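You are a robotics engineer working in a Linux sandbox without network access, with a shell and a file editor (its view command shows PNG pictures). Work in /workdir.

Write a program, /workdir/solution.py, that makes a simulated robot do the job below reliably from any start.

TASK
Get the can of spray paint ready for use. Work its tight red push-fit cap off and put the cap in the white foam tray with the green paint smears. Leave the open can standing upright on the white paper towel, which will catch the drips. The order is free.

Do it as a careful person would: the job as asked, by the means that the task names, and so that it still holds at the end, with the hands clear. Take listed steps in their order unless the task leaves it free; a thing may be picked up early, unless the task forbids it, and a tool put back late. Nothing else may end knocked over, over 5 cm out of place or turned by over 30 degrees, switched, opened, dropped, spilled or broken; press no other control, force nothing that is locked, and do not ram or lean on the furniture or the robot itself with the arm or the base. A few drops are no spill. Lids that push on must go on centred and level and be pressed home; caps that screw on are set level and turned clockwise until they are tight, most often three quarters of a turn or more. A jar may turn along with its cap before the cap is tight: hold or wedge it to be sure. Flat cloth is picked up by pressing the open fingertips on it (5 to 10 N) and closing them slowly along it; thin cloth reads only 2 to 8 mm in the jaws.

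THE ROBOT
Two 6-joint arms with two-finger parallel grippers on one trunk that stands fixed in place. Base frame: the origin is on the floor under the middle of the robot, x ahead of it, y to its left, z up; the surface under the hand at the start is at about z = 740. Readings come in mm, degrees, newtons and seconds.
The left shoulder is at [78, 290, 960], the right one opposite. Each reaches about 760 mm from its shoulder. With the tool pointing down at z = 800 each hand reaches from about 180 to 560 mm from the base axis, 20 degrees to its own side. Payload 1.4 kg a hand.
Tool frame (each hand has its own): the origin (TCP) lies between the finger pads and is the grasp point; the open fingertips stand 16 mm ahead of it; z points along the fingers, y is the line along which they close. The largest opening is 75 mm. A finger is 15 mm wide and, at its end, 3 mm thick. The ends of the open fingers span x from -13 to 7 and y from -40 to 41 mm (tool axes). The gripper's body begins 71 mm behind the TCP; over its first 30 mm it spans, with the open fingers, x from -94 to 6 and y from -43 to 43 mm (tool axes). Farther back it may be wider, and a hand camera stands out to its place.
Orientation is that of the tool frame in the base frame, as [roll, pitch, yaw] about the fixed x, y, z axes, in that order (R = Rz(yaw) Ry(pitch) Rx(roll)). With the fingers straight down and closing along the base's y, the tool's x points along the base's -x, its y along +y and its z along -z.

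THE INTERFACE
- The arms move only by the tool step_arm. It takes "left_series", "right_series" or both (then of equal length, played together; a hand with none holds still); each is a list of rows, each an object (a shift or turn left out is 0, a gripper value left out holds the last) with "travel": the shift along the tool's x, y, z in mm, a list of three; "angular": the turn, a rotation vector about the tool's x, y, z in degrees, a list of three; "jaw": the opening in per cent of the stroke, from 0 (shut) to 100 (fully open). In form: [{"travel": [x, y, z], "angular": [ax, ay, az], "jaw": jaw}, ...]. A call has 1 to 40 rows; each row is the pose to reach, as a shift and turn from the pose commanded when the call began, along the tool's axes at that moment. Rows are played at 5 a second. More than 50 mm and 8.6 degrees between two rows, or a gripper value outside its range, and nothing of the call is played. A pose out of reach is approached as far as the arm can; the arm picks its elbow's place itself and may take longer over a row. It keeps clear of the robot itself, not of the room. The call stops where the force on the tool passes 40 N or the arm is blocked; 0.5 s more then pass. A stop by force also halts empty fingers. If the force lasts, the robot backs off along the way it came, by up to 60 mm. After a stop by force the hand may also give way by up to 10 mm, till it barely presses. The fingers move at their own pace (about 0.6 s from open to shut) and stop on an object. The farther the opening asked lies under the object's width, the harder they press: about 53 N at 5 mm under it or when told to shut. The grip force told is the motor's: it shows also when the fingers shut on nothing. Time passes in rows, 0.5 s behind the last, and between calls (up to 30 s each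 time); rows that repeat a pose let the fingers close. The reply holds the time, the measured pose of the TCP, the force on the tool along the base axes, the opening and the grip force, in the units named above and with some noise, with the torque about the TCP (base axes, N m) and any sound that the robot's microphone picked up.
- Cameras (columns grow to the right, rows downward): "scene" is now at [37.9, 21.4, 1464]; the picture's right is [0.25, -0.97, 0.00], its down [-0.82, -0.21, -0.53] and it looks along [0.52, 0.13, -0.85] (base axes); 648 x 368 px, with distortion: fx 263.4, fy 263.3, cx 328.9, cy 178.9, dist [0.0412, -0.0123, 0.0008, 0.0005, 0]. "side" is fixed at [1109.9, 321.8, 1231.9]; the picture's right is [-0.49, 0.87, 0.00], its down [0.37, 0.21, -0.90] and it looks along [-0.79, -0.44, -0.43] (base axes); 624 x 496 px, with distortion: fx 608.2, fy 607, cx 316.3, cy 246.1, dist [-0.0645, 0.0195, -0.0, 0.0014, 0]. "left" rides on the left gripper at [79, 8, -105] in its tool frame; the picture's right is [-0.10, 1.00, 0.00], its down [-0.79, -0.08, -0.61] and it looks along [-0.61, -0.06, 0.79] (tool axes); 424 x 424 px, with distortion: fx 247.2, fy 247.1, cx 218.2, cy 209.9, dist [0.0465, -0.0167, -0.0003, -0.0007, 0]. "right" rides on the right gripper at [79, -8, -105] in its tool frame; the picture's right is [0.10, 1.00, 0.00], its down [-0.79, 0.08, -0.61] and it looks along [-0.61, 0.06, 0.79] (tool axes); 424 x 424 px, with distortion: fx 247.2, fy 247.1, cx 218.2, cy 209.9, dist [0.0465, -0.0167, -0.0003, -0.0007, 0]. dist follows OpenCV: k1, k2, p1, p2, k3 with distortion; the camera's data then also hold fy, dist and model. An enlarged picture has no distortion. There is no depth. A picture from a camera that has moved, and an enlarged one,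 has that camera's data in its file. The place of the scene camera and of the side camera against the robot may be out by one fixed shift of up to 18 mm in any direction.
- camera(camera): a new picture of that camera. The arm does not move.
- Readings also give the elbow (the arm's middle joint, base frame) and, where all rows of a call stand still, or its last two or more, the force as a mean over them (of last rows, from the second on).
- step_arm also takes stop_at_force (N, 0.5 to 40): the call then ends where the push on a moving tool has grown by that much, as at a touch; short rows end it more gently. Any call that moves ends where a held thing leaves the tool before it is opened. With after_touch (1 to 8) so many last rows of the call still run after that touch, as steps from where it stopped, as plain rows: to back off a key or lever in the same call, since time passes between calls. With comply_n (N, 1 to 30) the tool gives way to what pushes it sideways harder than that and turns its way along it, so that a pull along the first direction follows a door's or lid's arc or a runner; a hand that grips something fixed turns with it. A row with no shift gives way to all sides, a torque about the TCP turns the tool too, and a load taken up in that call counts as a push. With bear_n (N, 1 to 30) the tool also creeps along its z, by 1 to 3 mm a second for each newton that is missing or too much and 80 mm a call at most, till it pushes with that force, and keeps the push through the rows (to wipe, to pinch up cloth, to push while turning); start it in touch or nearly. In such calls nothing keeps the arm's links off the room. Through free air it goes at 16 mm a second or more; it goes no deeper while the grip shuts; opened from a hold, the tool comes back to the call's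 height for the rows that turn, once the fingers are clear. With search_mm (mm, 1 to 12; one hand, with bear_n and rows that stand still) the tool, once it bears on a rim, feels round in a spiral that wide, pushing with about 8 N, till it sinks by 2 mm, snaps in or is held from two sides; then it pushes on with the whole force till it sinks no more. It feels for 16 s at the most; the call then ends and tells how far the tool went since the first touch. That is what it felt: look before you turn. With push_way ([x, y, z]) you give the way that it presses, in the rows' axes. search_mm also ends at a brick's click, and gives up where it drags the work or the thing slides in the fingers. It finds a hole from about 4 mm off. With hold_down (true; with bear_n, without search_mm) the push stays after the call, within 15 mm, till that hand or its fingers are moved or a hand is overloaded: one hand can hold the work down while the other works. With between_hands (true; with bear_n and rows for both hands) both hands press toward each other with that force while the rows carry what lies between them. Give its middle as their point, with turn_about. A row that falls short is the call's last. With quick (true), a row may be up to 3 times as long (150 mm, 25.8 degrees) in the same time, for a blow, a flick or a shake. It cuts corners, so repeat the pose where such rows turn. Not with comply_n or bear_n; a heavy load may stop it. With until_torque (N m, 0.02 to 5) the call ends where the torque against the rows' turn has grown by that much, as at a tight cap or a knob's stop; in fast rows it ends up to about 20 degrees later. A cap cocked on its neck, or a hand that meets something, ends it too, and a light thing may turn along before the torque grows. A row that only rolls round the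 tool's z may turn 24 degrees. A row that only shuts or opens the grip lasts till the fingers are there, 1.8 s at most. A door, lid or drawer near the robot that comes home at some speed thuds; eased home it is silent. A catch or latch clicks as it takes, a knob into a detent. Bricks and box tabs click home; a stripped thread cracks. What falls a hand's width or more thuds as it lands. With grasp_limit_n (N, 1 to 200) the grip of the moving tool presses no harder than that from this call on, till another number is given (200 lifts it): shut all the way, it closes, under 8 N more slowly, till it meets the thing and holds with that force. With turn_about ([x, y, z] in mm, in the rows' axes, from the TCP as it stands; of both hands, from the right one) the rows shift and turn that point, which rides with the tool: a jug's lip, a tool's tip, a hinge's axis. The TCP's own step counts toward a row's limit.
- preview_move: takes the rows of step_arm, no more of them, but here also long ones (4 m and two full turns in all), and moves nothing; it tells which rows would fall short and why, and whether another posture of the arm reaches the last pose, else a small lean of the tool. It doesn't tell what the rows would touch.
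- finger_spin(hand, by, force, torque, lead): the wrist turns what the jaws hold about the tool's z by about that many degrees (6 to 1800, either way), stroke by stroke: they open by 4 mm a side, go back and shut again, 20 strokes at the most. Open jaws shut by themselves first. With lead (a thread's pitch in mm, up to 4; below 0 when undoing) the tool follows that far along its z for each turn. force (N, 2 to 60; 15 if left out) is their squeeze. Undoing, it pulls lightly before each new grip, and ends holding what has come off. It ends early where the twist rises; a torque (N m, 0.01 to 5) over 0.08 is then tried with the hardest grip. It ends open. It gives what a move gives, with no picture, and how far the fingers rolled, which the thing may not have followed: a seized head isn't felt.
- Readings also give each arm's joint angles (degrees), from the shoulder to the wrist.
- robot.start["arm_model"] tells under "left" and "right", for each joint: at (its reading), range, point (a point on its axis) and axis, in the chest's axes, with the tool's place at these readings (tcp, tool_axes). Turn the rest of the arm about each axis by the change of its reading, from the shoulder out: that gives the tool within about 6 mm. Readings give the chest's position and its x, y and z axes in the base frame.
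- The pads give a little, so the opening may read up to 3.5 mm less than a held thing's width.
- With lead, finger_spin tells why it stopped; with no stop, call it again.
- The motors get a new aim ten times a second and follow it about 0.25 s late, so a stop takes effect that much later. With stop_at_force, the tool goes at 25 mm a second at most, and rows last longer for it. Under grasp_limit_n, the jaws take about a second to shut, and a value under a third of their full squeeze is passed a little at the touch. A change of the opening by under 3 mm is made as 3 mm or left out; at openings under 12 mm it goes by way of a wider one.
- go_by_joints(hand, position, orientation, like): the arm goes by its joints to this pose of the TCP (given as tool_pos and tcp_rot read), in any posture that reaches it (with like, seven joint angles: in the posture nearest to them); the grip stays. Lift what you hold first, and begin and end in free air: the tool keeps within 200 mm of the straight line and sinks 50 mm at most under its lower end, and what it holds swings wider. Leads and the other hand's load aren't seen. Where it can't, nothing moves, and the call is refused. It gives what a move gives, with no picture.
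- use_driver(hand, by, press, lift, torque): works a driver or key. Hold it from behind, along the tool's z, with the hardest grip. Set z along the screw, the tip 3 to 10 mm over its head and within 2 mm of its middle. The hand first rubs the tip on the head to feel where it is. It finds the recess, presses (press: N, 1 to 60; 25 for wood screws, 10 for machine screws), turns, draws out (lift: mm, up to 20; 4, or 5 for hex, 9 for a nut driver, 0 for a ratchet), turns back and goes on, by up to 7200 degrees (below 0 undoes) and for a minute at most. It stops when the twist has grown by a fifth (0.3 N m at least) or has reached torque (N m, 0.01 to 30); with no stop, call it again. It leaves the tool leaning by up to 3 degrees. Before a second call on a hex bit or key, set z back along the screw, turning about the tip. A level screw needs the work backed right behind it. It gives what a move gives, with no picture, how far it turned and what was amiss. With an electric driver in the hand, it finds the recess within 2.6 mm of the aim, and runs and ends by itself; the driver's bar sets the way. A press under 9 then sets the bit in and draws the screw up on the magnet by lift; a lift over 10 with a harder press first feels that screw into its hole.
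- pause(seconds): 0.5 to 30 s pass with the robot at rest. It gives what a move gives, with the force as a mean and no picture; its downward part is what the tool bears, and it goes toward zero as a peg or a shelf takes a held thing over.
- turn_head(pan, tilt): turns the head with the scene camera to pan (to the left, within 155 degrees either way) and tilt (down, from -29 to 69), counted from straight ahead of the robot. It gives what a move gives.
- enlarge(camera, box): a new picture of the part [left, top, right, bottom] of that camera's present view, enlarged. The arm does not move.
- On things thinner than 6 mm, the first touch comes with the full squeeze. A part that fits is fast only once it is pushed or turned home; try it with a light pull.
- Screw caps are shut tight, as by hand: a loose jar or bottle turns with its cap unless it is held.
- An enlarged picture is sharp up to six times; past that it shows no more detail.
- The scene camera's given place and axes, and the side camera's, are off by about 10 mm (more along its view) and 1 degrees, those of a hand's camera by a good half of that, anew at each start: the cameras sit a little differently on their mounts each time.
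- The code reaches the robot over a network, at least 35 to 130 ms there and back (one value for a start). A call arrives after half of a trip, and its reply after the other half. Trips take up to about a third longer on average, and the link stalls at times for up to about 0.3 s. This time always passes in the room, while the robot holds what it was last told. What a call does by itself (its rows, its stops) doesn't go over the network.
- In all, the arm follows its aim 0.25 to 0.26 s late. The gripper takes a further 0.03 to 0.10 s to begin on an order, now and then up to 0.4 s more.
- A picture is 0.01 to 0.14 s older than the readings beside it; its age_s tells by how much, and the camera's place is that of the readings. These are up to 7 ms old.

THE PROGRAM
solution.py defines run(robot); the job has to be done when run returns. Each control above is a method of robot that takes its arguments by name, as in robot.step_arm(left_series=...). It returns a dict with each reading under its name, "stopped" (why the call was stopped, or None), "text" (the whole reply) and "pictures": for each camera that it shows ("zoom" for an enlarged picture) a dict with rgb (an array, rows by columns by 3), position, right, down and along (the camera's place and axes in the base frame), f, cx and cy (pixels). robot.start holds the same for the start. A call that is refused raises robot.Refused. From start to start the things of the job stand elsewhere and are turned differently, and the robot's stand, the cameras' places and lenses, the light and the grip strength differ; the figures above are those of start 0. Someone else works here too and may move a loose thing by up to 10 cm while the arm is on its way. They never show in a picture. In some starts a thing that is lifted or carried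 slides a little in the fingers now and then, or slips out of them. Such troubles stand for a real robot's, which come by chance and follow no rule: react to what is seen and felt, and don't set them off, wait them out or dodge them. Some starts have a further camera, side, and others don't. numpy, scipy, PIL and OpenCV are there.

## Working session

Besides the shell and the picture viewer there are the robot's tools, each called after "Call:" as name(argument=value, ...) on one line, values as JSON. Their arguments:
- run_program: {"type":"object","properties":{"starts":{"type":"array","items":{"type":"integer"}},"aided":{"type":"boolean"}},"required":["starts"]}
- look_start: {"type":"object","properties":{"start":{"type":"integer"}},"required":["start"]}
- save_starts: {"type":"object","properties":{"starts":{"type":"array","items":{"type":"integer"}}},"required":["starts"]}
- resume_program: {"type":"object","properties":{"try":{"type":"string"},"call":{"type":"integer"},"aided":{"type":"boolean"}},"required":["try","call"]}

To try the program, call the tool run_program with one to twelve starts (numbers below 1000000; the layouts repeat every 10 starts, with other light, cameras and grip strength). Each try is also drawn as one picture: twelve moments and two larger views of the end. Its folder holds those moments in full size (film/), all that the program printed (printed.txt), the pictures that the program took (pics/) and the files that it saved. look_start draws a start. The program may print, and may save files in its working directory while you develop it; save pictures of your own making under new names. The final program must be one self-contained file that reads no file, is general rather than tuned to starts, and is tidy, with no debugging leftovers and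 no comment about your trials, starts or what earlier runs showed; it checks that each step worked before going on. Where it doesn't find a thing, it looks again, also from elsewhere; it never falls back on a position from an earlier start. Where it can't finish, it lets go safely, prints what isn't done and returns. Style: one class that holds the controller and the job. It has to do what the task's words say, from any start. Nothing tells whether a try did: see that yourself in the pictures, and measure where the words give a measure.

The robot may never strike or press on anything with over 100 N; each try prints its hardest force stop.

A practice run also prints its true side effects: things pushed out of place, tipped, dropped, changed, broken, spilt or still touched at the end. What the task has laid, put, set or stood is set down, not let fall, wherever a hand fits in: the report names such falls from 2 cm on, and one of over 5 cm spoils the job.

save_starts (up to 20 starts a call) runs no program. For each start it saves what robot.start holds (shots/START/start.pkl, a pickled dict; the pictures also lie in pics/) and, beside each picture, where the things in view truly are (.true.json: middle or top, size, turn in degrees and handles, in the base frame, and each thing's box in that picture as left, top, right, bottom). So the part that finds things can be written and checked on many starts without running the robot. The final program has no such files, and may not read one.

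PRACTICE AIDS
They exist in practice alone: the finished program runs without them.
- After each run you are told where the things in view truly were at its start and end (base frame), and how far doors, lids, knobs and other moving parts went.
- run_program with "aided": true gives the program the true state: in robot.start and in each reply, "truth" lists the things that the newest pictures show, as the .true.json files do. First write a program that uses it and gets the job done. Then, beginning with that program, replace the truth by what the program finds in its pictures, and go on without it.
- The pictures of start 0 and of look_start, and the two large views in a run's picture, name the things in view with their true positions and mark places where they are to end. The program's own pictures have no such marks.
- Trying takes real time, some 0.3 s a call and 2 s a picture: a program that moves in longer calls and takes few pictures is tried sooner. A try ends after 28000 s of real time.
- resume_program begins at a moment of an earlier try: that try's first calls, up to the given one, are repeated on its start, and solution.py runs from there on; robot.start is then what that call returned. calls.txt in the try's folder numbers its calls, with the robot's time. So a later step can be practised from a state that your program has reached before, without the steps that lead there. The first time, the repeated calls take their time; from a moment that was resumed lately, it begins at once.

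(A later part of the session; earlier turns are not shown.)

Call:
run_program(starts=[2], aided=true)

```text
start 2: the program ran to its end; ended at 51 s after 52 calls; force stops 0; side effects: spray can is still touched; spray can/cap is still touched; picture: runs/004_start2/film.png
truly, at the start (base frame, mm): spray can middle [516.0, 10.0, 830.0], turned -175.0 degrees; white foam tray middle [342.0, -161.0, 751.0], turned 42.0 degrees; stained paper towel middle [659.0, -88.0, 742.0], its own corners [[685.0, 14.0, 741.0], [554.0, -101.0, 741.0], [633.0, -191.0, 741.0], [764.0, -75.0, 741.0]], 100% lying open; lid middle [516.0, 10.0, 913.0], turned -175.0 degrees; mint spare pickup middle [440.0, -242.0, 749.0], turned -141.0 degrees; black spare pickup middle [423.0, -330.0, 749.0], turned -159.0 degrees; cream spare pickup middle [514.0, -239.0, 749.0], turned -118.0 degrees
truly, at the end (base frame, mm): spray can middle [513.0, 15.0, 830.0], turned -174.0 degrees; white foam tray middle [342.0, -161.0, 751.0], turned 42.0 degrees; stained paper towel middle [659.0, -88.0, 742.0], its own corners [[685.0, 14.0, 741.0], [554.0, -101.0, 741.0], [633.0, -191.0, 741.0], [764.0, -75.0, 741.0]], 100% lying open; lid middle [517.0, 8.0, 970.0], turned -173.0 degrees; large ribbed tube cap middle [753.0, 0.0, 759.0], turned 35.0 degrees; small fluted tube cap middle [760.0, 48.0, 763.0], turned 35.0 degrees; cream spare pickup middle [514.0, -239.0, 749.0], turned -118.0 degrees; turquoise paint tube middle [771.0, 28.0, 747.0], turned -131.0 degrees; mint spare pickup middle [440.0, -242.0, 749.0], turned -141.0 degrees; light copper paint tube middle [797.0, -3.0, 771.0], turned 35.0 degrees; leaf green paint tube middle [808.0, -77.0, 751.0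], turned 35.0 degrees; mars black paint tube middle [796.0, 54.0, 757.0], turned -140.0 degrees; small smooth tube cap middle [804.0, 89.0, 755.0], turned 44.0 degrees; sap green paint tube middle [840.0, 52.0, 748.0], turned 44.0 degrees; pine green paint tube middle [866.0, -78.0, 748.0], turned 36.0 degrees; black spare pickup middle [423.0, -330.0, 749.0], turned -159.0 degrees
truly, parts that move: soldering station power button slides from 0 (shut) to 2 (open) mm: -0 at the start, -0 to -0 on the way, -0 at the end; temperature dial turns from 0 (shut) to 270 (open) degrees: 135 at the start, 135 to 135 on the way, 135 at the end; tester power button slides from 0 (shut) to 2 (open) mm: -0 at the start, -0 to -0 on the way, -0 at the end
```

```bash
cd /workdir; R=$(ls -d runs/* | tail -1); cat $R/dev.txt | tr -s ' '; ls $R/pics/*.png | xargs -n1 basename | tr '\n' ' '
```

```text
1 t 3.2 | L [ 278.3 428.2 1029.3] [ 180. 9. -160.] F[-3. -2. -3.] T[0.1 0. 0.1] g75.0/0 | R [ 276.7 -428.5 1028. ] [180. 10. 160.] F[-2. 3. -3.] T[-0.1 0. -0.1] g75.0/0 
left [-1.3 3.2 -2.5 -0.1 0.2 0.2] 0.9583333333333334
right [ 1.2 -1.5 -2.9 -0.5 -0.3 -0.1] 0.9861111111111112
6 t 9.4 | R [ 430.1 -250.5 999.8] [ 179. 70. -122.] F[-4. 3. -2.] T[-0.1 0.1 -0.1] g75.0/0 
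7 appr t 11.4 | R [ 508.2 -121.5 909.4] [-173. 82. -88.] F[-5. 2. 1.] T[-0.1 -0. -0.1] g75.0/0 
 fit [514.4 14.1 850.8] [-2.8 -2. ] 0.94 in tool [ 39. 6.3 142.5]
9 appr t 14.2 | R [505. -69.7 876.6] [-151. 84. -66.] F[-2. -1. 2.] T[-0. 0. 0.] g75.0/0 
 fit [510.8 12.8 850.2] [-2.7 -2. ] 0.95 in tool [18.1 2. 84.9]
11 appr t 16.7 | R [504.1 -37.8 854.7] [-159. 84. -74.] F[-5. -2. 3.] T[0. 0. 0.1] g75.0/0 
 fit [509.8 12.8 851.1] [-2.8 -2.1] 0.93 in tool [-1.4 -1. 51. ]
13 in t 19.4 | R [510. 11.2 851.1] [-157. 84. -72.] F[-7. -2. 3.] T[ 0. -0. -0.] g75.0/0 
 left over [ 0.1 0.3 -0.4]
15 grip t 20.8 | R [510.2 11.7 850.7] [-156. 84. -72.] F[-2. -2. 1.] T[-0.1 0. -0. ] g65.0/57 left_mean force:[-1.65, -1.88, -1.77] right_mean force:[-3.38, -1.91, 2.02]
 truth [('spray can', [518.0, 10.0, 830.0], 0, -175.0), ('lid', [518.0, 10.0, 913.0], 0, -175.0)]
18 grip t 25.3 | L [ 468.2 252.9 1032.4] [179. 50. 120.] F[-4. -2. -1.] T[0.1 0.1 0.1] g75.0/0 | R [510.3 11.7 850.6] [-156. 84. -71.] F[-2. -2. 2.] T[-0.1 -0. -0. ] g65.0/57 
19 appr t 27.5 | L [512. 128.7 944.9] [179. 65. 91.] F[-5. 0. -0.] T[0.1 0. 0. ] g75.0/0 | R [510.4 12. 850.7] [-156. 84. -71.] F[-2. -1. 2.] T[-0.1 0. 0. ] g65.0/57 
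 fit [517.8 6.4 915.5] [-0.8 -0. ] 0.98 in tool [-26. 1.1 123.2]
21 appr t 29.9 | L [516.5 85.1 929.4] [177. 66. 88.] F[3. 2. 1.] T[-0.1 0.1 -0. ] g75.0/0 | R [510.4 12. 850.6] [-156. 84. -71.] F[-2. -1. 2.] T[-0.1 0.1 -0.1] g65.0/57 
 fit [517.6 4.6 917.7] [-0.9 0.3] 0.95 in tool [-21.7 -1. 78.4]
23 appr t 32.3 | L [515.9 53.2 917.9] [177. 66. 90.] F[-5. 2. 2.] T[-0. -0. 0.] g75.0/0 | R [510.5 12. 850.6] [-156. 84. -71.] F[-2. -2. 2.] T[-0.1 0. -0.1] g65.0/57 
 fit [517.2 3.8 919.4] [-0.9 0.7] 0.9 in tool [-21.9 -0.3 44.4]
25 in t 35.0 | L [514.1 7.7 915.4] [179. 65. 91.] F[-3. 1. 0.] T[-0. 0. -0.] g75.0/0 | R [510.5 12. 850.6] [-156. 84. -71.] F[-3. -1. 1.] T[-0.1 0. -0.1] g65.0/57 
 left over [-4.4 3. 0.2]
 truth [('spray can', [518.0, 10.0, 830.0], 0, -175.0), ('lid', [518.0, 10.0, 913.0], 0, -175.0)]
 truth [('spray can', [518.0, 10.0, 830.0], 0, -175.0), ('lid', [518.0, 10.0, 913.0], 0, -175.0)]
30 grip t 36.6 | L [514.9 7.7 915.5] [180. 65. 92.] F[-6. 3. -0.] T[-0.1 -0.1 -0.1] g65.0/57 | R [510.4 12. 850.6] [-156. 84. -71.] F[-2. -2. 3.] T[0.1 0.1 0.1] g65.0/57 left_mean force:[-6.3, 2.71, 0.29] right_mean force:[-2.68, -1.62, 2.0]
 truth [('spray can', [518.0, 10.0, 830.0], 0, -175.0), ('lid', [518.0, 10.0, 913.0], 0, -175.0)]
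33 pull t 38.1 | L [514.5 7.6 916.1] [180. 65. 92.] F[-4. 1. -1.] T[-0.2 -0.1 -0.1] g65.0/57 | R [509.7 11.7 850.6] [-158. 84. -72.] F[-3. -2. 2.] T[0.2 0. 0. ] g65.0/56 left_mean force:[-3.55, 1.54, -2.31] right_mean force:[-2.79, -1.43, 1.76]
 truth [('spray can', [517.0, 10.0, 830.0], 0, -175.0), ('lid', [517.0, 10.0, 913.0], 0, -174.0)]
35 pull t 39.5 | L [513.8 8.7 916.5] [-179. 64. 93.] F[-6. 1. -5.] T[-0.3 -0.2 -0.1] g65.0/57 | R [509.3 12.7 850.7] [-160. 84. -74.] F[-2. -2. 2.] T[0.1 0.1 0.1] g65.0/57 left_mean force:[-4.53, 1.6, -4.08] right_mean force:[-2.38, -1.73, 1.87]
 truth [('spray can', [516.0, 11.0, 830.0], 1, -174.0), ('lid', [517.0, 11.0, 914.0], 1, -174.0)]
37 pull t 40.9 | L [512.9 10.4 917.1] [-178. 64. 94.] F[-6. 0. -6.] T[-0.3 -0.2 -0.2] g65.0/57 | R [507.9 13.1 851.1] [-163. 84. -77.] F[-3. -2. 2.] T[0.2 0.1 0.1] g65.0/57 left_mean force:[-6.04, 0.75, -5.99] right_mean force:[-2.59, -1.02, 1.96]
 truth [('spray can', [514.0, 12.0, 830.0], 1, -174.0), ('lid', [516.0, 12.0, 914.0], 1, -174.0)]
39 pull t 42.4 | L [512.5 12. 918.3] [-178. 63. 94.] F[-6. 1. -6.] T[-0.2 -0.3 -0.2] g65.0/56 | R [506.8 14. 851.5] [-166. 84. -80.] F[-3. -1. 3.] T[0.2 0.2 0.1] g65.0/57 left_mean force:[-7.5, 0.82, -7.05] right_mean force:[-2.72, -1.11, 1.76]
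 truth [('spray can', [513.0, 14.0, 831.0], 1, -174.0), ('lid', [514.0, 13.0, 915.0], 1, -174.0)]
41 pull t 43.8 | L [512.2 13.1 920.1] [-177. 62. 95.] F[-6. 0. -8.] T[-0.2 -0.4 -0.1] g65.0/57 | R [506.6 14.7 852.9] [-167. 85. -80.] F[-2. -1. 1.] T[0.2 0.2 0.1] g65.0/57 left_mean force:[-7.79, 1.73, -8.14] right_mean force:[-1.74, -0.67, 2.01]
 truth [('spray can', [512.0, 15.0, 832.0], 2, -173.0), ('lid', [514.0, 14.0, 916.0], 2, -173.0)]
43 pull t 45.2 | L [515.7 8.8 948.5] [-180. 64. 93.] F[ 2. -0. -2.] T[ 0.1 -0.1 0.1] g64.6/55 | R [507.7 14.7 850.9] [-165. 84. -79.] F[-1. -1. 1.] T[-0.1 0.1 -0. ] g65.0/57 left_mean force:[1.46, -0.48, -2.81] right_mean force:[-0.93, -0.36, 1.18] heard:pop
 truth [('spray can', [513.0, 15.0, 830.0], 1, -174.0), ('lid', [517.0, 9.0, 939.0], 3, -173.0)]
45 pull t 46.7 | L [515.6 9.1 953.8] [-179. 64. 93.] F[-0. -1. -2.] T[ 0. -0.1 0. ] g64.6/55 | R [507.7 14.7 850.9] [-164. 84. -78.] F[-1. -0. 2.] T[-0.1 0.1 -0.1] g65.0/57 left_mean force:[-1.42, -0.23, -3.37] right_mean force:[-1.21, -0.62, 1.52]
 truth [('spray can', [513.0, 15.0, 830.0], 1, -174.0), ('lid', [517.0, 9.0, 945.0], 3, -173.0)]
47 pull t 48.1 | L [516.5 8. 962.6] [-179. 64. 93.] F[ 1. -1. -2.] T[ 0. -0.1 0.1] g64.6/55 | R [507.7 14.8 850.9] [-164. 84. -78.] F[-1. -0. 2.] T[-0.1 0.1 -0. ] g65.0/57 left_mean force:[-0.81, -0.28, -2.41] right_mean force:[-1.02, -0.15, 1.46]
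 truth [('spray can', [513.0, 15.0, 830.0], 1, -174.0), ('lid', [518.0, 8.0, 953.0], 3, -173.0)]
49 pull t 49.5 | L [515.3 8.6 970.8] [-178. 64. 94.] F[ 0. -1. -2.] T[ 0. -0.1 0.1] g64.6/55 | R [507.7 14.8 850.9] [-164. 84. -78.] F[-1. -0. 1.] T[-0.1 0.1 -0. ] g65.0/57 left_mean force:[0.96, -0.85, -2.41] right_mean force:[-1.11, -0.62, 1.79]
 truth [('spray can', [513.0, 15.0, 830.0], 1, -174.0), ('lid', [516.0, 8.0, 961.0], 3, -173.0)]
51 pull t 50.9 | L [515.4 8.7 979.7] [-179. 64. 93.] F[ 1. -0. -2.] T[ 0.1 -0.1 0.1] g64.6/55 | R [507.7 14.8 850.9] [-163. 84. -77.] F[-0. -1. 2.] T[-0. 0.1 -0. ] g65.0/56 left_mean force:[0.11, -0.73, -2.59] right_mean force:[-0.54, -0.31, 1.32]
 truth [('spray can', [513.0, 15.0, 830.0], 1, -174.0), ('lid', [517.0, 8.0, 970.0], 3, -173.0)]
000_left.png 000_right.png 000_scene.png 000_side.png 003_left.png 004_right.png 005_scene.png 009_right.png 011_right.png 014_right.png 016_right.png 018_right.png 019_zoom.png 023_left.png 025_left.png 028_left.png 030_left.png 031_zoom.png 032_scene.png 033_zoom.png 035_left.png 036_zoom.png 038_zoom.png 040_zoom.png 043_zoom.png 045_zoom.png 047_zoom.png 049_zoom.png 052_zoom.png 054_zoom.png 056_zoom.png 058_zoom.png 
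```

```bash
cd /workdir; ls; cat src/0head.py src/1motion.py
```

```text
ba.pkl
ba.py
clear.py
clear2.py
data.py
dev.py
e1.py
e2.py
e3.py
kin.py
lib.py
mont.py
ov.py
pics
runs
shots
solution.py
src
start0
tab.py
tv.py
v
"""Uncap a can of spray paint: the cap goes in the foam tray, the can on the paper towel."""
import cv2
import numpy as np
from scipy.optimize import least_squares
from scipy.spatial.transform import Rotation

UP = np.array([0.0, 0.0, 1.0])
TABLE = 740.0

# The can, in mm above its foot.
RADIUS, SEAM, CAP_TOP, CAP_ROUND, CAP_TAPER = 32.9, 146.5, 199.0, 4.5, 0.6
CAP_HEIGHT = 51.0

# Straight edges of the right hand's shut fingers that its camera sees against the room (tool frame),
# the finger that each belongs to, and the side of it that faces the room. The left hand is a mirror image.
FINGER_EDGES = np.array([[[7.1, -2.3, 17.4], [7.1, -7.4, -11.6]], [[7.3, -6.9, -11.6], [7.2, -21.8, -47.0]],
                         [[-2.1, 0.1, 16.8], [-39.4, -1.7, -25.0]], [[6.9, 2.3, 14.6], [6.8, 6.9, -10.4]],
                         [[6.9, 6.3, -10.8], [7.0, 23.8, -52.3]], [[-4.3, -0.7, 14.5], [-41.5, 1.3, -26.3]]])
FINGER_SIDE = np.array([-1, -1, -1, 1, 1, 1])
FINGER_FACE = np.array([1, 1, -1, -1, -1, 1])


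def unit(v):
    return v / np.linalg.norm(v, axis=-1, keepdims=True)


def turn(vector):
    """Rotation matrix of a rotation vector in degrees."""
    return Rotation.from_rotvec(vector, degrees=True).as_matrix()


def heading(azimuth):
    return np.array([np.cos(np.radians(azimuth)), np.sin(np.radians(azimuth)), 0.0])


def tool_axes(azimuth, pitch, up=UP):
    """Tool axes for fingers that point along azimuth, pitch degrees down, and close at right angles to up."""
    y = unit(np.cross(up, heading(azimuth)))
    z = np.cos(np.radians(pitch)) * np.cross(y, up) - np.sin(np.radians(pitch)) * up
    return np.column_stack([np.cross(y, z), y, z])


def soft(miss):
    """A residual whose square grows only slowly for outliers."""
    return np.sign(miss) * np.sqrt(np.log1p(np.square(miss)))


def grid(*ranges):
    """All combinations of values from -limit to limit, for each (limit, step)."""
    axes = [step * np.arange(-(limit // step), limit // step + 1) for limit, step in ranges]
    return np.stack(np.meshgrid(*axes, indexing="ij"), -1).reshape(-1, len(axes))


def sample(image, uv):
    """Bilinear samples of a grey or colour image."""
    flat = uv.reshape(-1, 2)
    padded = np.zeros((len(flat) // 1000 + 1, 1000, 2), np.float32)
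    padded.reshape(-1, 2)[:len(flat)] = flat
    values = cv2.remap(image, padded, None, cv2.INTER_LINEAR, borderMode=cv2.BORDER_REPLICATE)
    return values.reshape(-1, *image.shape[2:])[:len(flat)].reshape(uv.shape[:-1] + image.shape[2:])


class Unfinished(Exception):
    """A step of the job can't be done."""


class SprayCanJob:
    def __init__(self, robot):
        self.robot = robot
        self.now = robot.start
        self.mount = {"left": np.zeros(6), "right": np.zeros(6)}

    # ---------------------------------------------------------------- readings and moves

    def call(self, control, **arguments):
        reply = getattr(self.robot, control)(**arguments)
        if "left_tool_pos" in reply:
            self.now = reply
        return reply

    def pose(self, hand):
        axes = Rotation.from_euler("xyz", self.now[hand + "_tcp_rot"], degrees=True).as_matrix()
        return np.array(self.now[hand + "_tool_pos"], float), axes

    def gap(self, hand):
        return self.now[hand + "_finger_gap"]

    def force(self, hand):
        return np.array(self.now[hand + "_contact_force"], float)

    def from_tool(self, hand, points):
        position, axes = self.pose(hand)
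        return position + np.asarray(points, float) @ axes.T

    def picture(self, camera):
        return self.call("camera", camera=camera)["pictures"][camera]

    def move(self, goals, speed=150.0, jaw=None, rest=0, **options):
        """Move hands in a straight line to {hand: (position, axes)}, easing in and out."""
        steps = {}
        for hand, (position, axes) in goals.items():
            here, own = self.pose(hand)
            steps[hand] = own.T @ (position - here), Rotation.from_matrix(own.T @ axes).as_rotvec(degrees=True)
        seconds = max(max(np.linalg.norm(shift) / speed, np.linalg.norm(spin) / min(speed / 4, 25))
                      for shift, spin in steps.values())
        count = int(np.clip(np.ceil(5 * seconds) + 1, 1, 40 - rest))
        share = np.arange(1, count + 1) / count
        share = np.r_[share - 0.6 * np.sin(2 * np.pi * share) / (2 * np.pi), np.ones(rest)]
        grip = {} if jaw is None else {"jaw": jaw}
        series = {hand + "_series": [{"travel": (s * shift).tolist(), "angular": (s * spin).tolist(), **grip}
                                     for s in share] for hand, (shift, spin) in steps.items()}
        return self.call("step_arm", **series, **options)

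    def shift(self, hand, by, **options):
        position, axes = self.pose(hand)
        return self.move({hand: (position + by, axes)}, **options)

    def set_jaw(self, hand, jaw, **options):
        return self.call("step_arm", **{hand + "_series": [{"jaw": jaw}] * 3}, **options)
```

```bash
cd /workdir; cat src/2vision.py dev.py e3.py; ls runs/004_start2 runs/004_start2/pics | head -150
```

```text
    # ---------------------------------------------------------------- cameras

    @staticmethod
    def as_view(picture):
        rgb = cv2.GaussianBlur(picture["rgb"].astype(np.float32), (0, 0), 0.7)
        return {"rgb": rgb, "red": rgb[..., 0] - rgb[..., 1:].mean(2), "free": np.ones(rgb.shape[:2], np.uint8),
                "at": np.array(picture["position"], float),
                "axes": np.column_stack([picture["right"], picture["down"], picture["along"]]),
                "f": np.array([picture["f"], picture.get("fy", picture["f"])]),
                "c": np.array([picture["cx"], picture["cy"]]), "dist": np.array(picture.get("dist", np.zeros(5)), float)}

    @staticmethod
    def shifted(view, mount):
        """The view with its camera shifted and turned along its own axes."""
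        return dict(view, at=view["at"] + view["axes"] @ mount[:3], axes=view["axes"] @ turn(mount[3:]))

    @staticmethod
    def project(view, points):
        local = (np.asarray(points, float) - view["at"]) @ view["axes"]
        x, y = np.moveaxis(np.clip(local[..., :2] / np.maximum(local[..., 2:], 1e-3), -1.6, 1.6), -1, 0)
        k1, k2, p1, p2, k3 = view["dist"]
        r = x * x + y * y
        gain = 1 + r * (k1 + r * (k2 + r * k3))
        return view["c"] + view["f"] * np.stack([x * gain + 2 * p1 * x * y + p2 * (r + 2 * x * x),
                                                 y * gain + 2 * p2 * x * y + p1 * (r + 2 * y * y)], -1)

    @staticmethod
    def at_height(view, pixel, z):
        """The point at height z that a pixel shows."""
        matrix = np.array([[view["f"][0], 0, view["c"][0]], [0, view["f"][1], view["c"][1]], [0, 0, 1]])
        x, y = cv2.undistortPoints(np.array([[pixel]], float), matrix, view["dist"])[0, 0]
        ray = view["axes"] @ [x, y, 1]
        return view["at"] + ray * (z - view["at"][2]) / min(ray[2], -1e-3)

    @staticmethod
    def in_sight(view, uv):
        """Which pixels lie in the picture and are not hidden by the hand."""
        rows, columns = view["free"].shape
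        u, v = np.moveaxis(np.rint(uv).astype(int), -1, 0)
        inside = (u > 2) & (v > 2) & (u < columns - 3) & (v < rows - 3)
        return inside & (view["free"][v.clip(0, rows - 1), u.clip(0, columns - 1)] > 0)

    def hand_view(self, hand, picture):
        """A hand camera's view, corrected for its mount, with the hand itself masked out."""
        view = self.shifted(self.as_view(picture), self.mount[hand])
        edges = self.project(view, self.finger_points(hand, np.array([0.0, 1.0])))
        rail = self.project(view, self.from_tool(hand, [[7, -90, -52], [7, 90, -52]]))
        hidden = np.zeros_like(view["free"])
        for outline in (edges[:3].reshape(-1, 2), edges[3:].reshape(-1, 2), rail):
            hull = cv2.convexHull(np.vstack([outline, outline + [0, 500]]).astype(np.int32))
            cv2.fillConvexPoly(hidden, hull, 1)
        view["free"] = 1 - cv2.dilate(hidden, np.ones((11, 11), np.uint8))
        return view

    def finger_points(self, hand, along):
        points = FINGER_EDGES[:, :1] + (FINGER_EDGES[:, 1:] - FINGER_EDGES[:, :1]) * along[:, None]
        points[..., 1] += FINGER_SIDE[:, None] * self.gap(hand) / 2
        return self.from_tool(hand, points * [1, 1 if hand == "right" else -1, 1])

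    @staticmethod
    def peaks(strength, offsets):
        """Place and height of the peak in each row of edge strengths, favouring peaks near the middle."""
        best = np.argmax(np.sqrt(np.maximum(strength, 0)) * np.exp(-0.5 * (offsets / offsets[-1]) ** 2), -1)
        rows = np.arange(len(strength))
        for _ in range(4):
            near = np.clip(best[:, None] + [-1, 0, 1], 0, len(offsets) - 1)
            best = near[rows, np.argmax(strength[rows[:, None], near], 1)]
        height = strength[rows, best]
        weight = np.maximum(strength - 0.7 * height[:, None], 0) * (np.abs(offsets - offsets[best, None]) < 1.6)
        inner = (best > 0) & (best < len(offsets) - 1)
        return (weight * offsets).sum(1) / (weight.sum(1) + 1e-9), height * inner

    def fit_mount(self, hand, picture):
        """How a hand camera sits on its mount, from the open fingers' outline, and the share of it that fits."""
        view = self.as_view(picture)
        grey = np.log(view["rgb"].mean(2) + 10)
        points = self.finger_points(hand, np.linspace(0.15, 0.85, 12))
        step = unit(np.gradient(self.project(view, points), axis=1))
        face = FINGER_FACE[:, None, None] * (1 if hand == "right" else -1)
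        normal = (np.stack([-step[..., 1], step[..., 0]], -1) * face).reshape(-1, 2)
        points = points.reshape(-1, 3)
        shifts = grid((12, 1.5), (12, 1.5), (24, 3))
        uv = self.project(view, points - (shifts @ view["axes"].T)[:, None])
        contrast = sample(grey, uv + 2 * normal) - sample(grey, uv - 2 * normal)
        mount = np.r_[shifts[np.argmax(np.sqrt(np.clip(contrast, 0, 0.5)).sum(1))], 0, 0, 0]
        for reach in (5, 3, 2):
            uv = self.project(self.shifted(view, mount), points)
            offsets = np.arange(-reach, reach + 0.1, 0.25)
            line = uv[:, None] + offsets[:, None] * normal[:, None]
            rise = sample(view["rgb"], line + normal[:, None]) - sample(view["rgb"], line - normal[:, None])
            offset, height = self.peaks(np.abs(rise.mean(2)), offsets)
            edge, found = uv + offset[:, None] * normal, height > 5

            def misfit(m):
                miss = ((edge - self.project(self.shifted(view, m), points)) * normal).sum(1)
                return np.r_[found * soft(miss / 0.5), m / [5, 5, 10, 0.4, 0.4, 0.4]]

            result = least_squares(misfit, mount)
            mount = result.x
        return mount, np.mean(found & (np.abs(result.fun[:len(points)]) < 1.5))

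    # ---------------------------------------------------------------- the can and the cap in a picture

    @staticmethod
    def outline(eye, foot, axis, part):
        """Points on the outline of the "capped" can, the "open" can or the loose "cap", their outward normals,
        and their kind: 0 the edge of something red, 1 any edge, 2 the seam."""
        rise = (eye - foot) @ axis
        toward = eye - foot - rise * axis
        distance = max(np.linalg.norm(toward), 1e-6)
        toward = toward / distance
        across = np.cross(axis, toward)
        points, normals, kinds = [], [], []

        def add(angle, radius, z, lean, kind):
            angle, radius, z, lean, kind = np.broadcast_arrays(angle, radius, z, lean, kind)
            radius = radius - CAP_TAPER * np.clip(z - (0 if part == "cap" else SEAM), 0, None) / CAP_HEIGHT
            out = np.cos(angle)[:, None] * toward + np.sin(angle)[:, None] * across
            points.append(foot + radius[:, None] * out + z[:, None] * axis)
            normals.append(np.cos(lean)[:, None] * out + np.sin(lean)[:, None] * axis)
            kinds.append(kind)

        def add_rim(z, rounding, way, kind):
            angle = np.radians(np.arange(-176, 180, 8))
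            a, b = RADIUS - rounding - distance * np.cos(angle), way * (z - rise) - rounding
            spread = np.arccos(np.clip(-rounding / np.hypot(a, b), -1, 1))
            for lean in (np.arctan2(b, a) + spread, np.arctan2(b, a) - spread):
                lean = lean % (2 * np.pi)
                on = lean < np.pi / 2
                add(angle[on], RADIUS - rounding * (1 - np.cos(lean[on])),
                    z - way * rounding * (1 - np.sin(lean[on])), way * lean[on], kind)

        top = {"capped": CAP_TOP, "open": SEAM, "cap": CAP_HEIGHT}[part]
        side = np.arccos(min(RADIUS / distance, 1))
        z = np.arange(5, top - 6, 3.0)
        for angle in (side, -side):
            add(angle, RADIUS, z, 0.0, ((z < SEAM - 14) & (part != "cap")).astype(int))
        add_rim(0.0, 1.5, -1, int(part != "cap"))
        if part != "open":
            add_rim(top, CAP_ROUND, 1, 0)
        if part != "cap":
            add(np.linspace(-0.75, 0.75, 16) * side, RADIUS, SEAM, np.pi / 2, 2)
        return np.vstack(points), np.vstack(normals), np.concatenate(kinds)

    def outline_in(self, view, foot, axis, part):
        points, normals, kinds = self.outline(view["at"], foot, axis, part)
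        uv = self.project(view, points)
        rays = unit(points - view["at"])
        along = self.project(view, points + np.cross(normals, rays)) - uv
        normal = unit(np.column_stack([-along[:, 1], along[:, 0]]) + 1e-12)
        normal *= np.sign(((self.project(view, points + normals) - uv) * normal).sum(1))[:, None]
        return points, normal, kinds

    def edge_strength(self, view, uv, normal, kinds, span):
        """How much the picture looks like the outline at these pixels; the last axis of uv but one runs along it."""
        strength = np.zeros(uv.shape[:-1])
        for kind in range(3):
            at, step = uv[..., kinds == kind, :], span * normal[kinds == kind]
            if kind == 0:
                value = sample(view["red"], at - step) - sample(view["red"], at + step)
            elif kind == 1:
                value = np.abs(sample(view["rgb"], at - step) - sample(view["rgb"], at + step)).max(-1)
            else:
                value = np.minimum(sample(view["red"], at - 2 * step), sample(view["red"], at + 2 * step))
                value = value - sample(view["red"], at)
            strength[..., kinds == kind] = value
        return np.maximum(strength, 0) * self.in_sight(view, uv)

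    def fit_can(self, view, foot, axis, part, spread, lean):
        """Fit the outline to the picture, within about spread mm (across, up, away) and lean degrees of a guess.
        Gives the foot, the axis and the share of the visible outline that lies on edges."""
        height = {"capped": 165.0, "open": 130.0, "cap": 25.0}[part]
        pivot = foot + height * axis
        pixel = np.linalg.norm(pivot - view["at"]) / view["f"][0]
        across = unit(np.cross(pivot - view["at"], axis))
        ways = np.array([across, axis, np.cross(axis, across)])
        limit = np.maximum(np.r_[spread, lean, lean], 0.1)

        def placed(x):
            new_axis = turn(x[3:] @ ways[[2, 0]]) @ axis
            return pivot + x[:3] @ ways - height * new_axis, new_axis

        def moved(points, x, dx):
            spin = np.radians(dx[..., 3:] @ ways[[2, 0]])[..., None, :]
            return points + (dx[..., :3] @ ways)[..., None, :] + np.cross(spin, points - pivot - x[:3] @ ways)

        def scores(x, steps, span):
            points, normal, kinds = (a[::2] for a in self.outline_in(view, *placed(x), part))
            uv = self.project(view, moved(points, x, steps))
            strength = np.sqrt(self.edge_strength(view, uv, normal, kinds, span).clip(0, 50) / 50)
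            weight = np.array([1.0, 0.4, 1.5])[kinds]
            unseen = ~self.in_sight(view, uv)
            return (strength + 0.5 * unseen) @ weight / weight.sum() - 0.02 * (((x + steps) / limit) ** 2).sum(1)

        def refine(x):
            for reach in (4, 3, 2, 2):
                points, normal, kinds = self.outline_in(view, *placed(x), part)
                uv = self.project(view, points)
                offsets = np.arange(-reach, reach + 0.1, 0.25)
                strength = self.edge_strength(view, uv + offsets[:, None, None] * normal, normal, kinds, 1.0)
                offset, strong = self.peaks(strength.T, offsets)
                seen = self.in_sight(view, uv)
                edge, found = uv + offset[:, None] * normal, seen & (strong > 6)

                def misfit(dx):
                    miss = ((edge - self.project(view, moved(points, x, dx))) * normal).sum(1)
                    return np.r_[found * soft(miss / 0.7), 2 * (x + dx) / limit]

                result = least_squares(misfit, np.zeros(5), max_nfev=15)
                x = x + result.x
            good = found & (np.abs(result.fun[:len(points)]) < soft(1.7))
            red = seen & (kinds != 1)
            return x, (good.sum() / max(seen.sum(), 50) + (good & red).sum() / max(red.sum(), 12)) / 2

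        random = np.random.default_rng(0)
        starts = random.uniform(-1, 1, (20000, 5)) * limit
        starts = starts[np.argsort(-scores(np.zeros(5), starts, 5.0))]
        width = np.minimum([4 * pixel, 5 * pixel, 10 * pixel, 3, 5], limit)
        fits = []
        while len(fits) < 6 and len(starts):
            x = starts[0]
            starts = starts[np.abs((starts - x)[:, :3] / width[:3]).max(1) > 1.2]
            for span, scale in ((3.0, 1.0), (2.0, 0.5), (1.5, 0.25)):
                steps = random.normal(size=(1200, 5)) * width * scale
                steps[0] = 0
                x = x + steps[np.argmax(scores(x, steps, span))]
            fits.append(refine(x))
        x, quality = max(fits, key=lambda fit: fit[1] + scores(fit[0], np.zeros((1, 5)), 1.5)[0])
        return (*placed(x), quality)



import pickle
np.set_printoptions(precision=1, suppress=True, linewidth=220)
class Dev(SprayCanJob):
    def __init__(s, robot):
        s.log=[('start',robot.start)]; s.truth={}; s.tag=''; s.out=open('dev.txt','w'); s.n=0; s.side0=robot.start['pictures'].get('side')
        s.note(robot.start)
        super().__init__(robot)
    def note(s,r):
        for t in r.get('truth') or []: s.truth[t['name']]=t
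    def say(s,*a): print(*a,file=s.out,flush=True)
    def call(s,control,**a):
        r=super().call(control,**a); s.n+=1; s.note(r); s.log.append((s.tag,r))
        if 'left_tool_pos' in r and control!='turn_head':
            hs=[h for h in('left','right') if h+'_series' in a or a.get('hand')==h or s.now[h+'_gripper_force']>5]
            s.say(s.n,s.tag,'t',r['t'],*['| %s %s %s F%s T%s g%.1f/%.0f'%(h[0].upper(),np.array(r[h+'_tool_pos']),np.array(r[h+'_tcp_rot']).round(),np.array(r[h+'_contact_force']).round(),np.array(r[h+'_torque']),r[h+'_finger_gap'],r[h+'_gripper_force']) for h in hs],r['stopped'] or '',*[k+':'+str(v) for k,v in r.items() if k not in s.log[0][1] and 'joints allow' not in k])
        return r
    def tr(s):
        s.say('    truth',[(k,v['centre'],v.get('tilt'),v.get('yaw')) for k,v in s.truth.items() if k in('lid','spray can')])
    def peek(s,P,half=200,cam='side'):
        k=s.side0 if cam=='side' else s.picture(cam)
        if k is None: return
        v=s.as_view(k); u=s.project(v,P); h=half*k['f']/np.linalg.norm(np.array(P)-v['at']); H,W=k['rgb'].shape[:2]
        s.call('enlarge',camera=cam,box=[int(max(0,u[0]-h*1.3)),int(max(0,u[1]-h)),int(min(W,u[0]+h*1.3)),int(min(H,u[1]+h))]); s.tr()
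    def dump(s): pickle.dump(s.log,open('log.pkl','wb'))
def approach(J,h,foot,az,pitch,H,backs,depth=0):
    axis=UP; spread,lean=(45,45,30),8
    for back,up in backs:
        R=tool_axes(az,pitch,axis); g=foot+H*axis
        fw=np.cross(R[:,1],axis)
        J.tag='appr'
        J.move({h:(g-fw*back+axis*up,R)},speed=150 if back>100 else 60)
        v=J.hand_view(h,J.picture(h))
        foot,axis,q=J.fit_can(v,foot,axis,'capped',spread,lean); spread,lean=(12,12,12),4
        p,R=J.pose(h); J.say('   fit',foot+H*axis,np.degrees(axis[:2]),round(q,2),'in tool',R.T@(foot+H*axis-p))
    R=tool_axes(az,pitch,axis); g=foot+H*axis-np.cross(R[:,1],axis)*depth
    J.tag='in'; J.move({h:(g,R)},speed=50)
    p,R=J.pose(h); J.say('   left over',R.T@(g-p))
    J.picture(h)
    return foot,axis
def run(robot):
    J=Dev(robot)
    try:
        J.move({'left':(np.array([280,430,1030]),tool_axes(20,80)),'right':(np.array([280,-430,1030]),tool_axes(-20,80))})
        J.call('turn_head',pan=0,tilt=55)
        for h in('left','right'): J.mount[h],q=J.fit_mount(h,J.picture(h)); J.say(h,J.mount[h],q)
        J.picture('scene'); c=np.array(J.truth['spray can']['centre']); c[2]=740
        J.move({'right':(np.array([430,-250,1000]),tool_axes(60,20))})
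        approach(J,'right',c,85,8,100,((130,65),(85,25),(50,8)),2)
        J.tag='grip'; J.set_jaw('right',0); J.picture('right'); J.peek(c+[0,0,130])
        J.move({'left':(np.array([470,250,1030]),tool_axes(-60,40))})
        approach(J,'left',c,-88,25,178,((120,25),(80,8),(50,0)),2)
        J.peek(c+[0,0,130]); J.peek(c+[0,0,130],cam='scene')
        J.tag='grip'; J.set_jaw('left',0); J.picture('left'); J.peek(c+[0,0,130])
        for i in range(10):
            J.tag='pull'
            pl,Rl=J.pose('left')
            r=J.call('step_arm',left_series=[{'travel':(Rl.T@UP*t).tolist()} for t in (4,8,8,8)])
            J.peek(c+[0,0,130])
            if r['stopped']: J.say(r['text']); break
    finally: J.dump()
runs/004_start2:
calls.txt
dev.txt
film
film.png
log.pkl
pics
printed.txt
solution.py

runs/004_start2/pics:
000_left.json
000_left.png
000_right.json
000_right.png
000_scene.json
000_scene.png
000_side.json
000_side.png
003_left.json
003_left.png
004_right.json
004_right.png
005_scene.json
005_scene.png
009_right.json
009_right.png
011_right.json
011_right.png
014_right.json
014_right.png
016_right.json
016_right.png
018_right.json
018_right.png
019_zoom.json
019_zoom.png
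023_left.json
023_left.png
025_left.json
025_left.png
028_left.json
028_left.png
030_left.json
030_left.png
031_zoom.json
031_zoom.png
032_scene.json
032_scene.png
033_zoom.json
033_zoom.png
035_left.json
035_left.png
036_zoom.json
036_zoom.png
038_zoom.json
038_zoom.png
040_zoom.json
040_zoom.png
043_zoom.json
043_zoom.png
045_zoom.json
045_zoom.png
047_zoom.json
047_zoom.png
049_zoom.json
049_zoom.png
052_zoom.json
052_zoom.png
054_zoom.json
054_zoom.png
056_zoom.json
056_zoom.png
058_zoom.json
058_zoom.png
```

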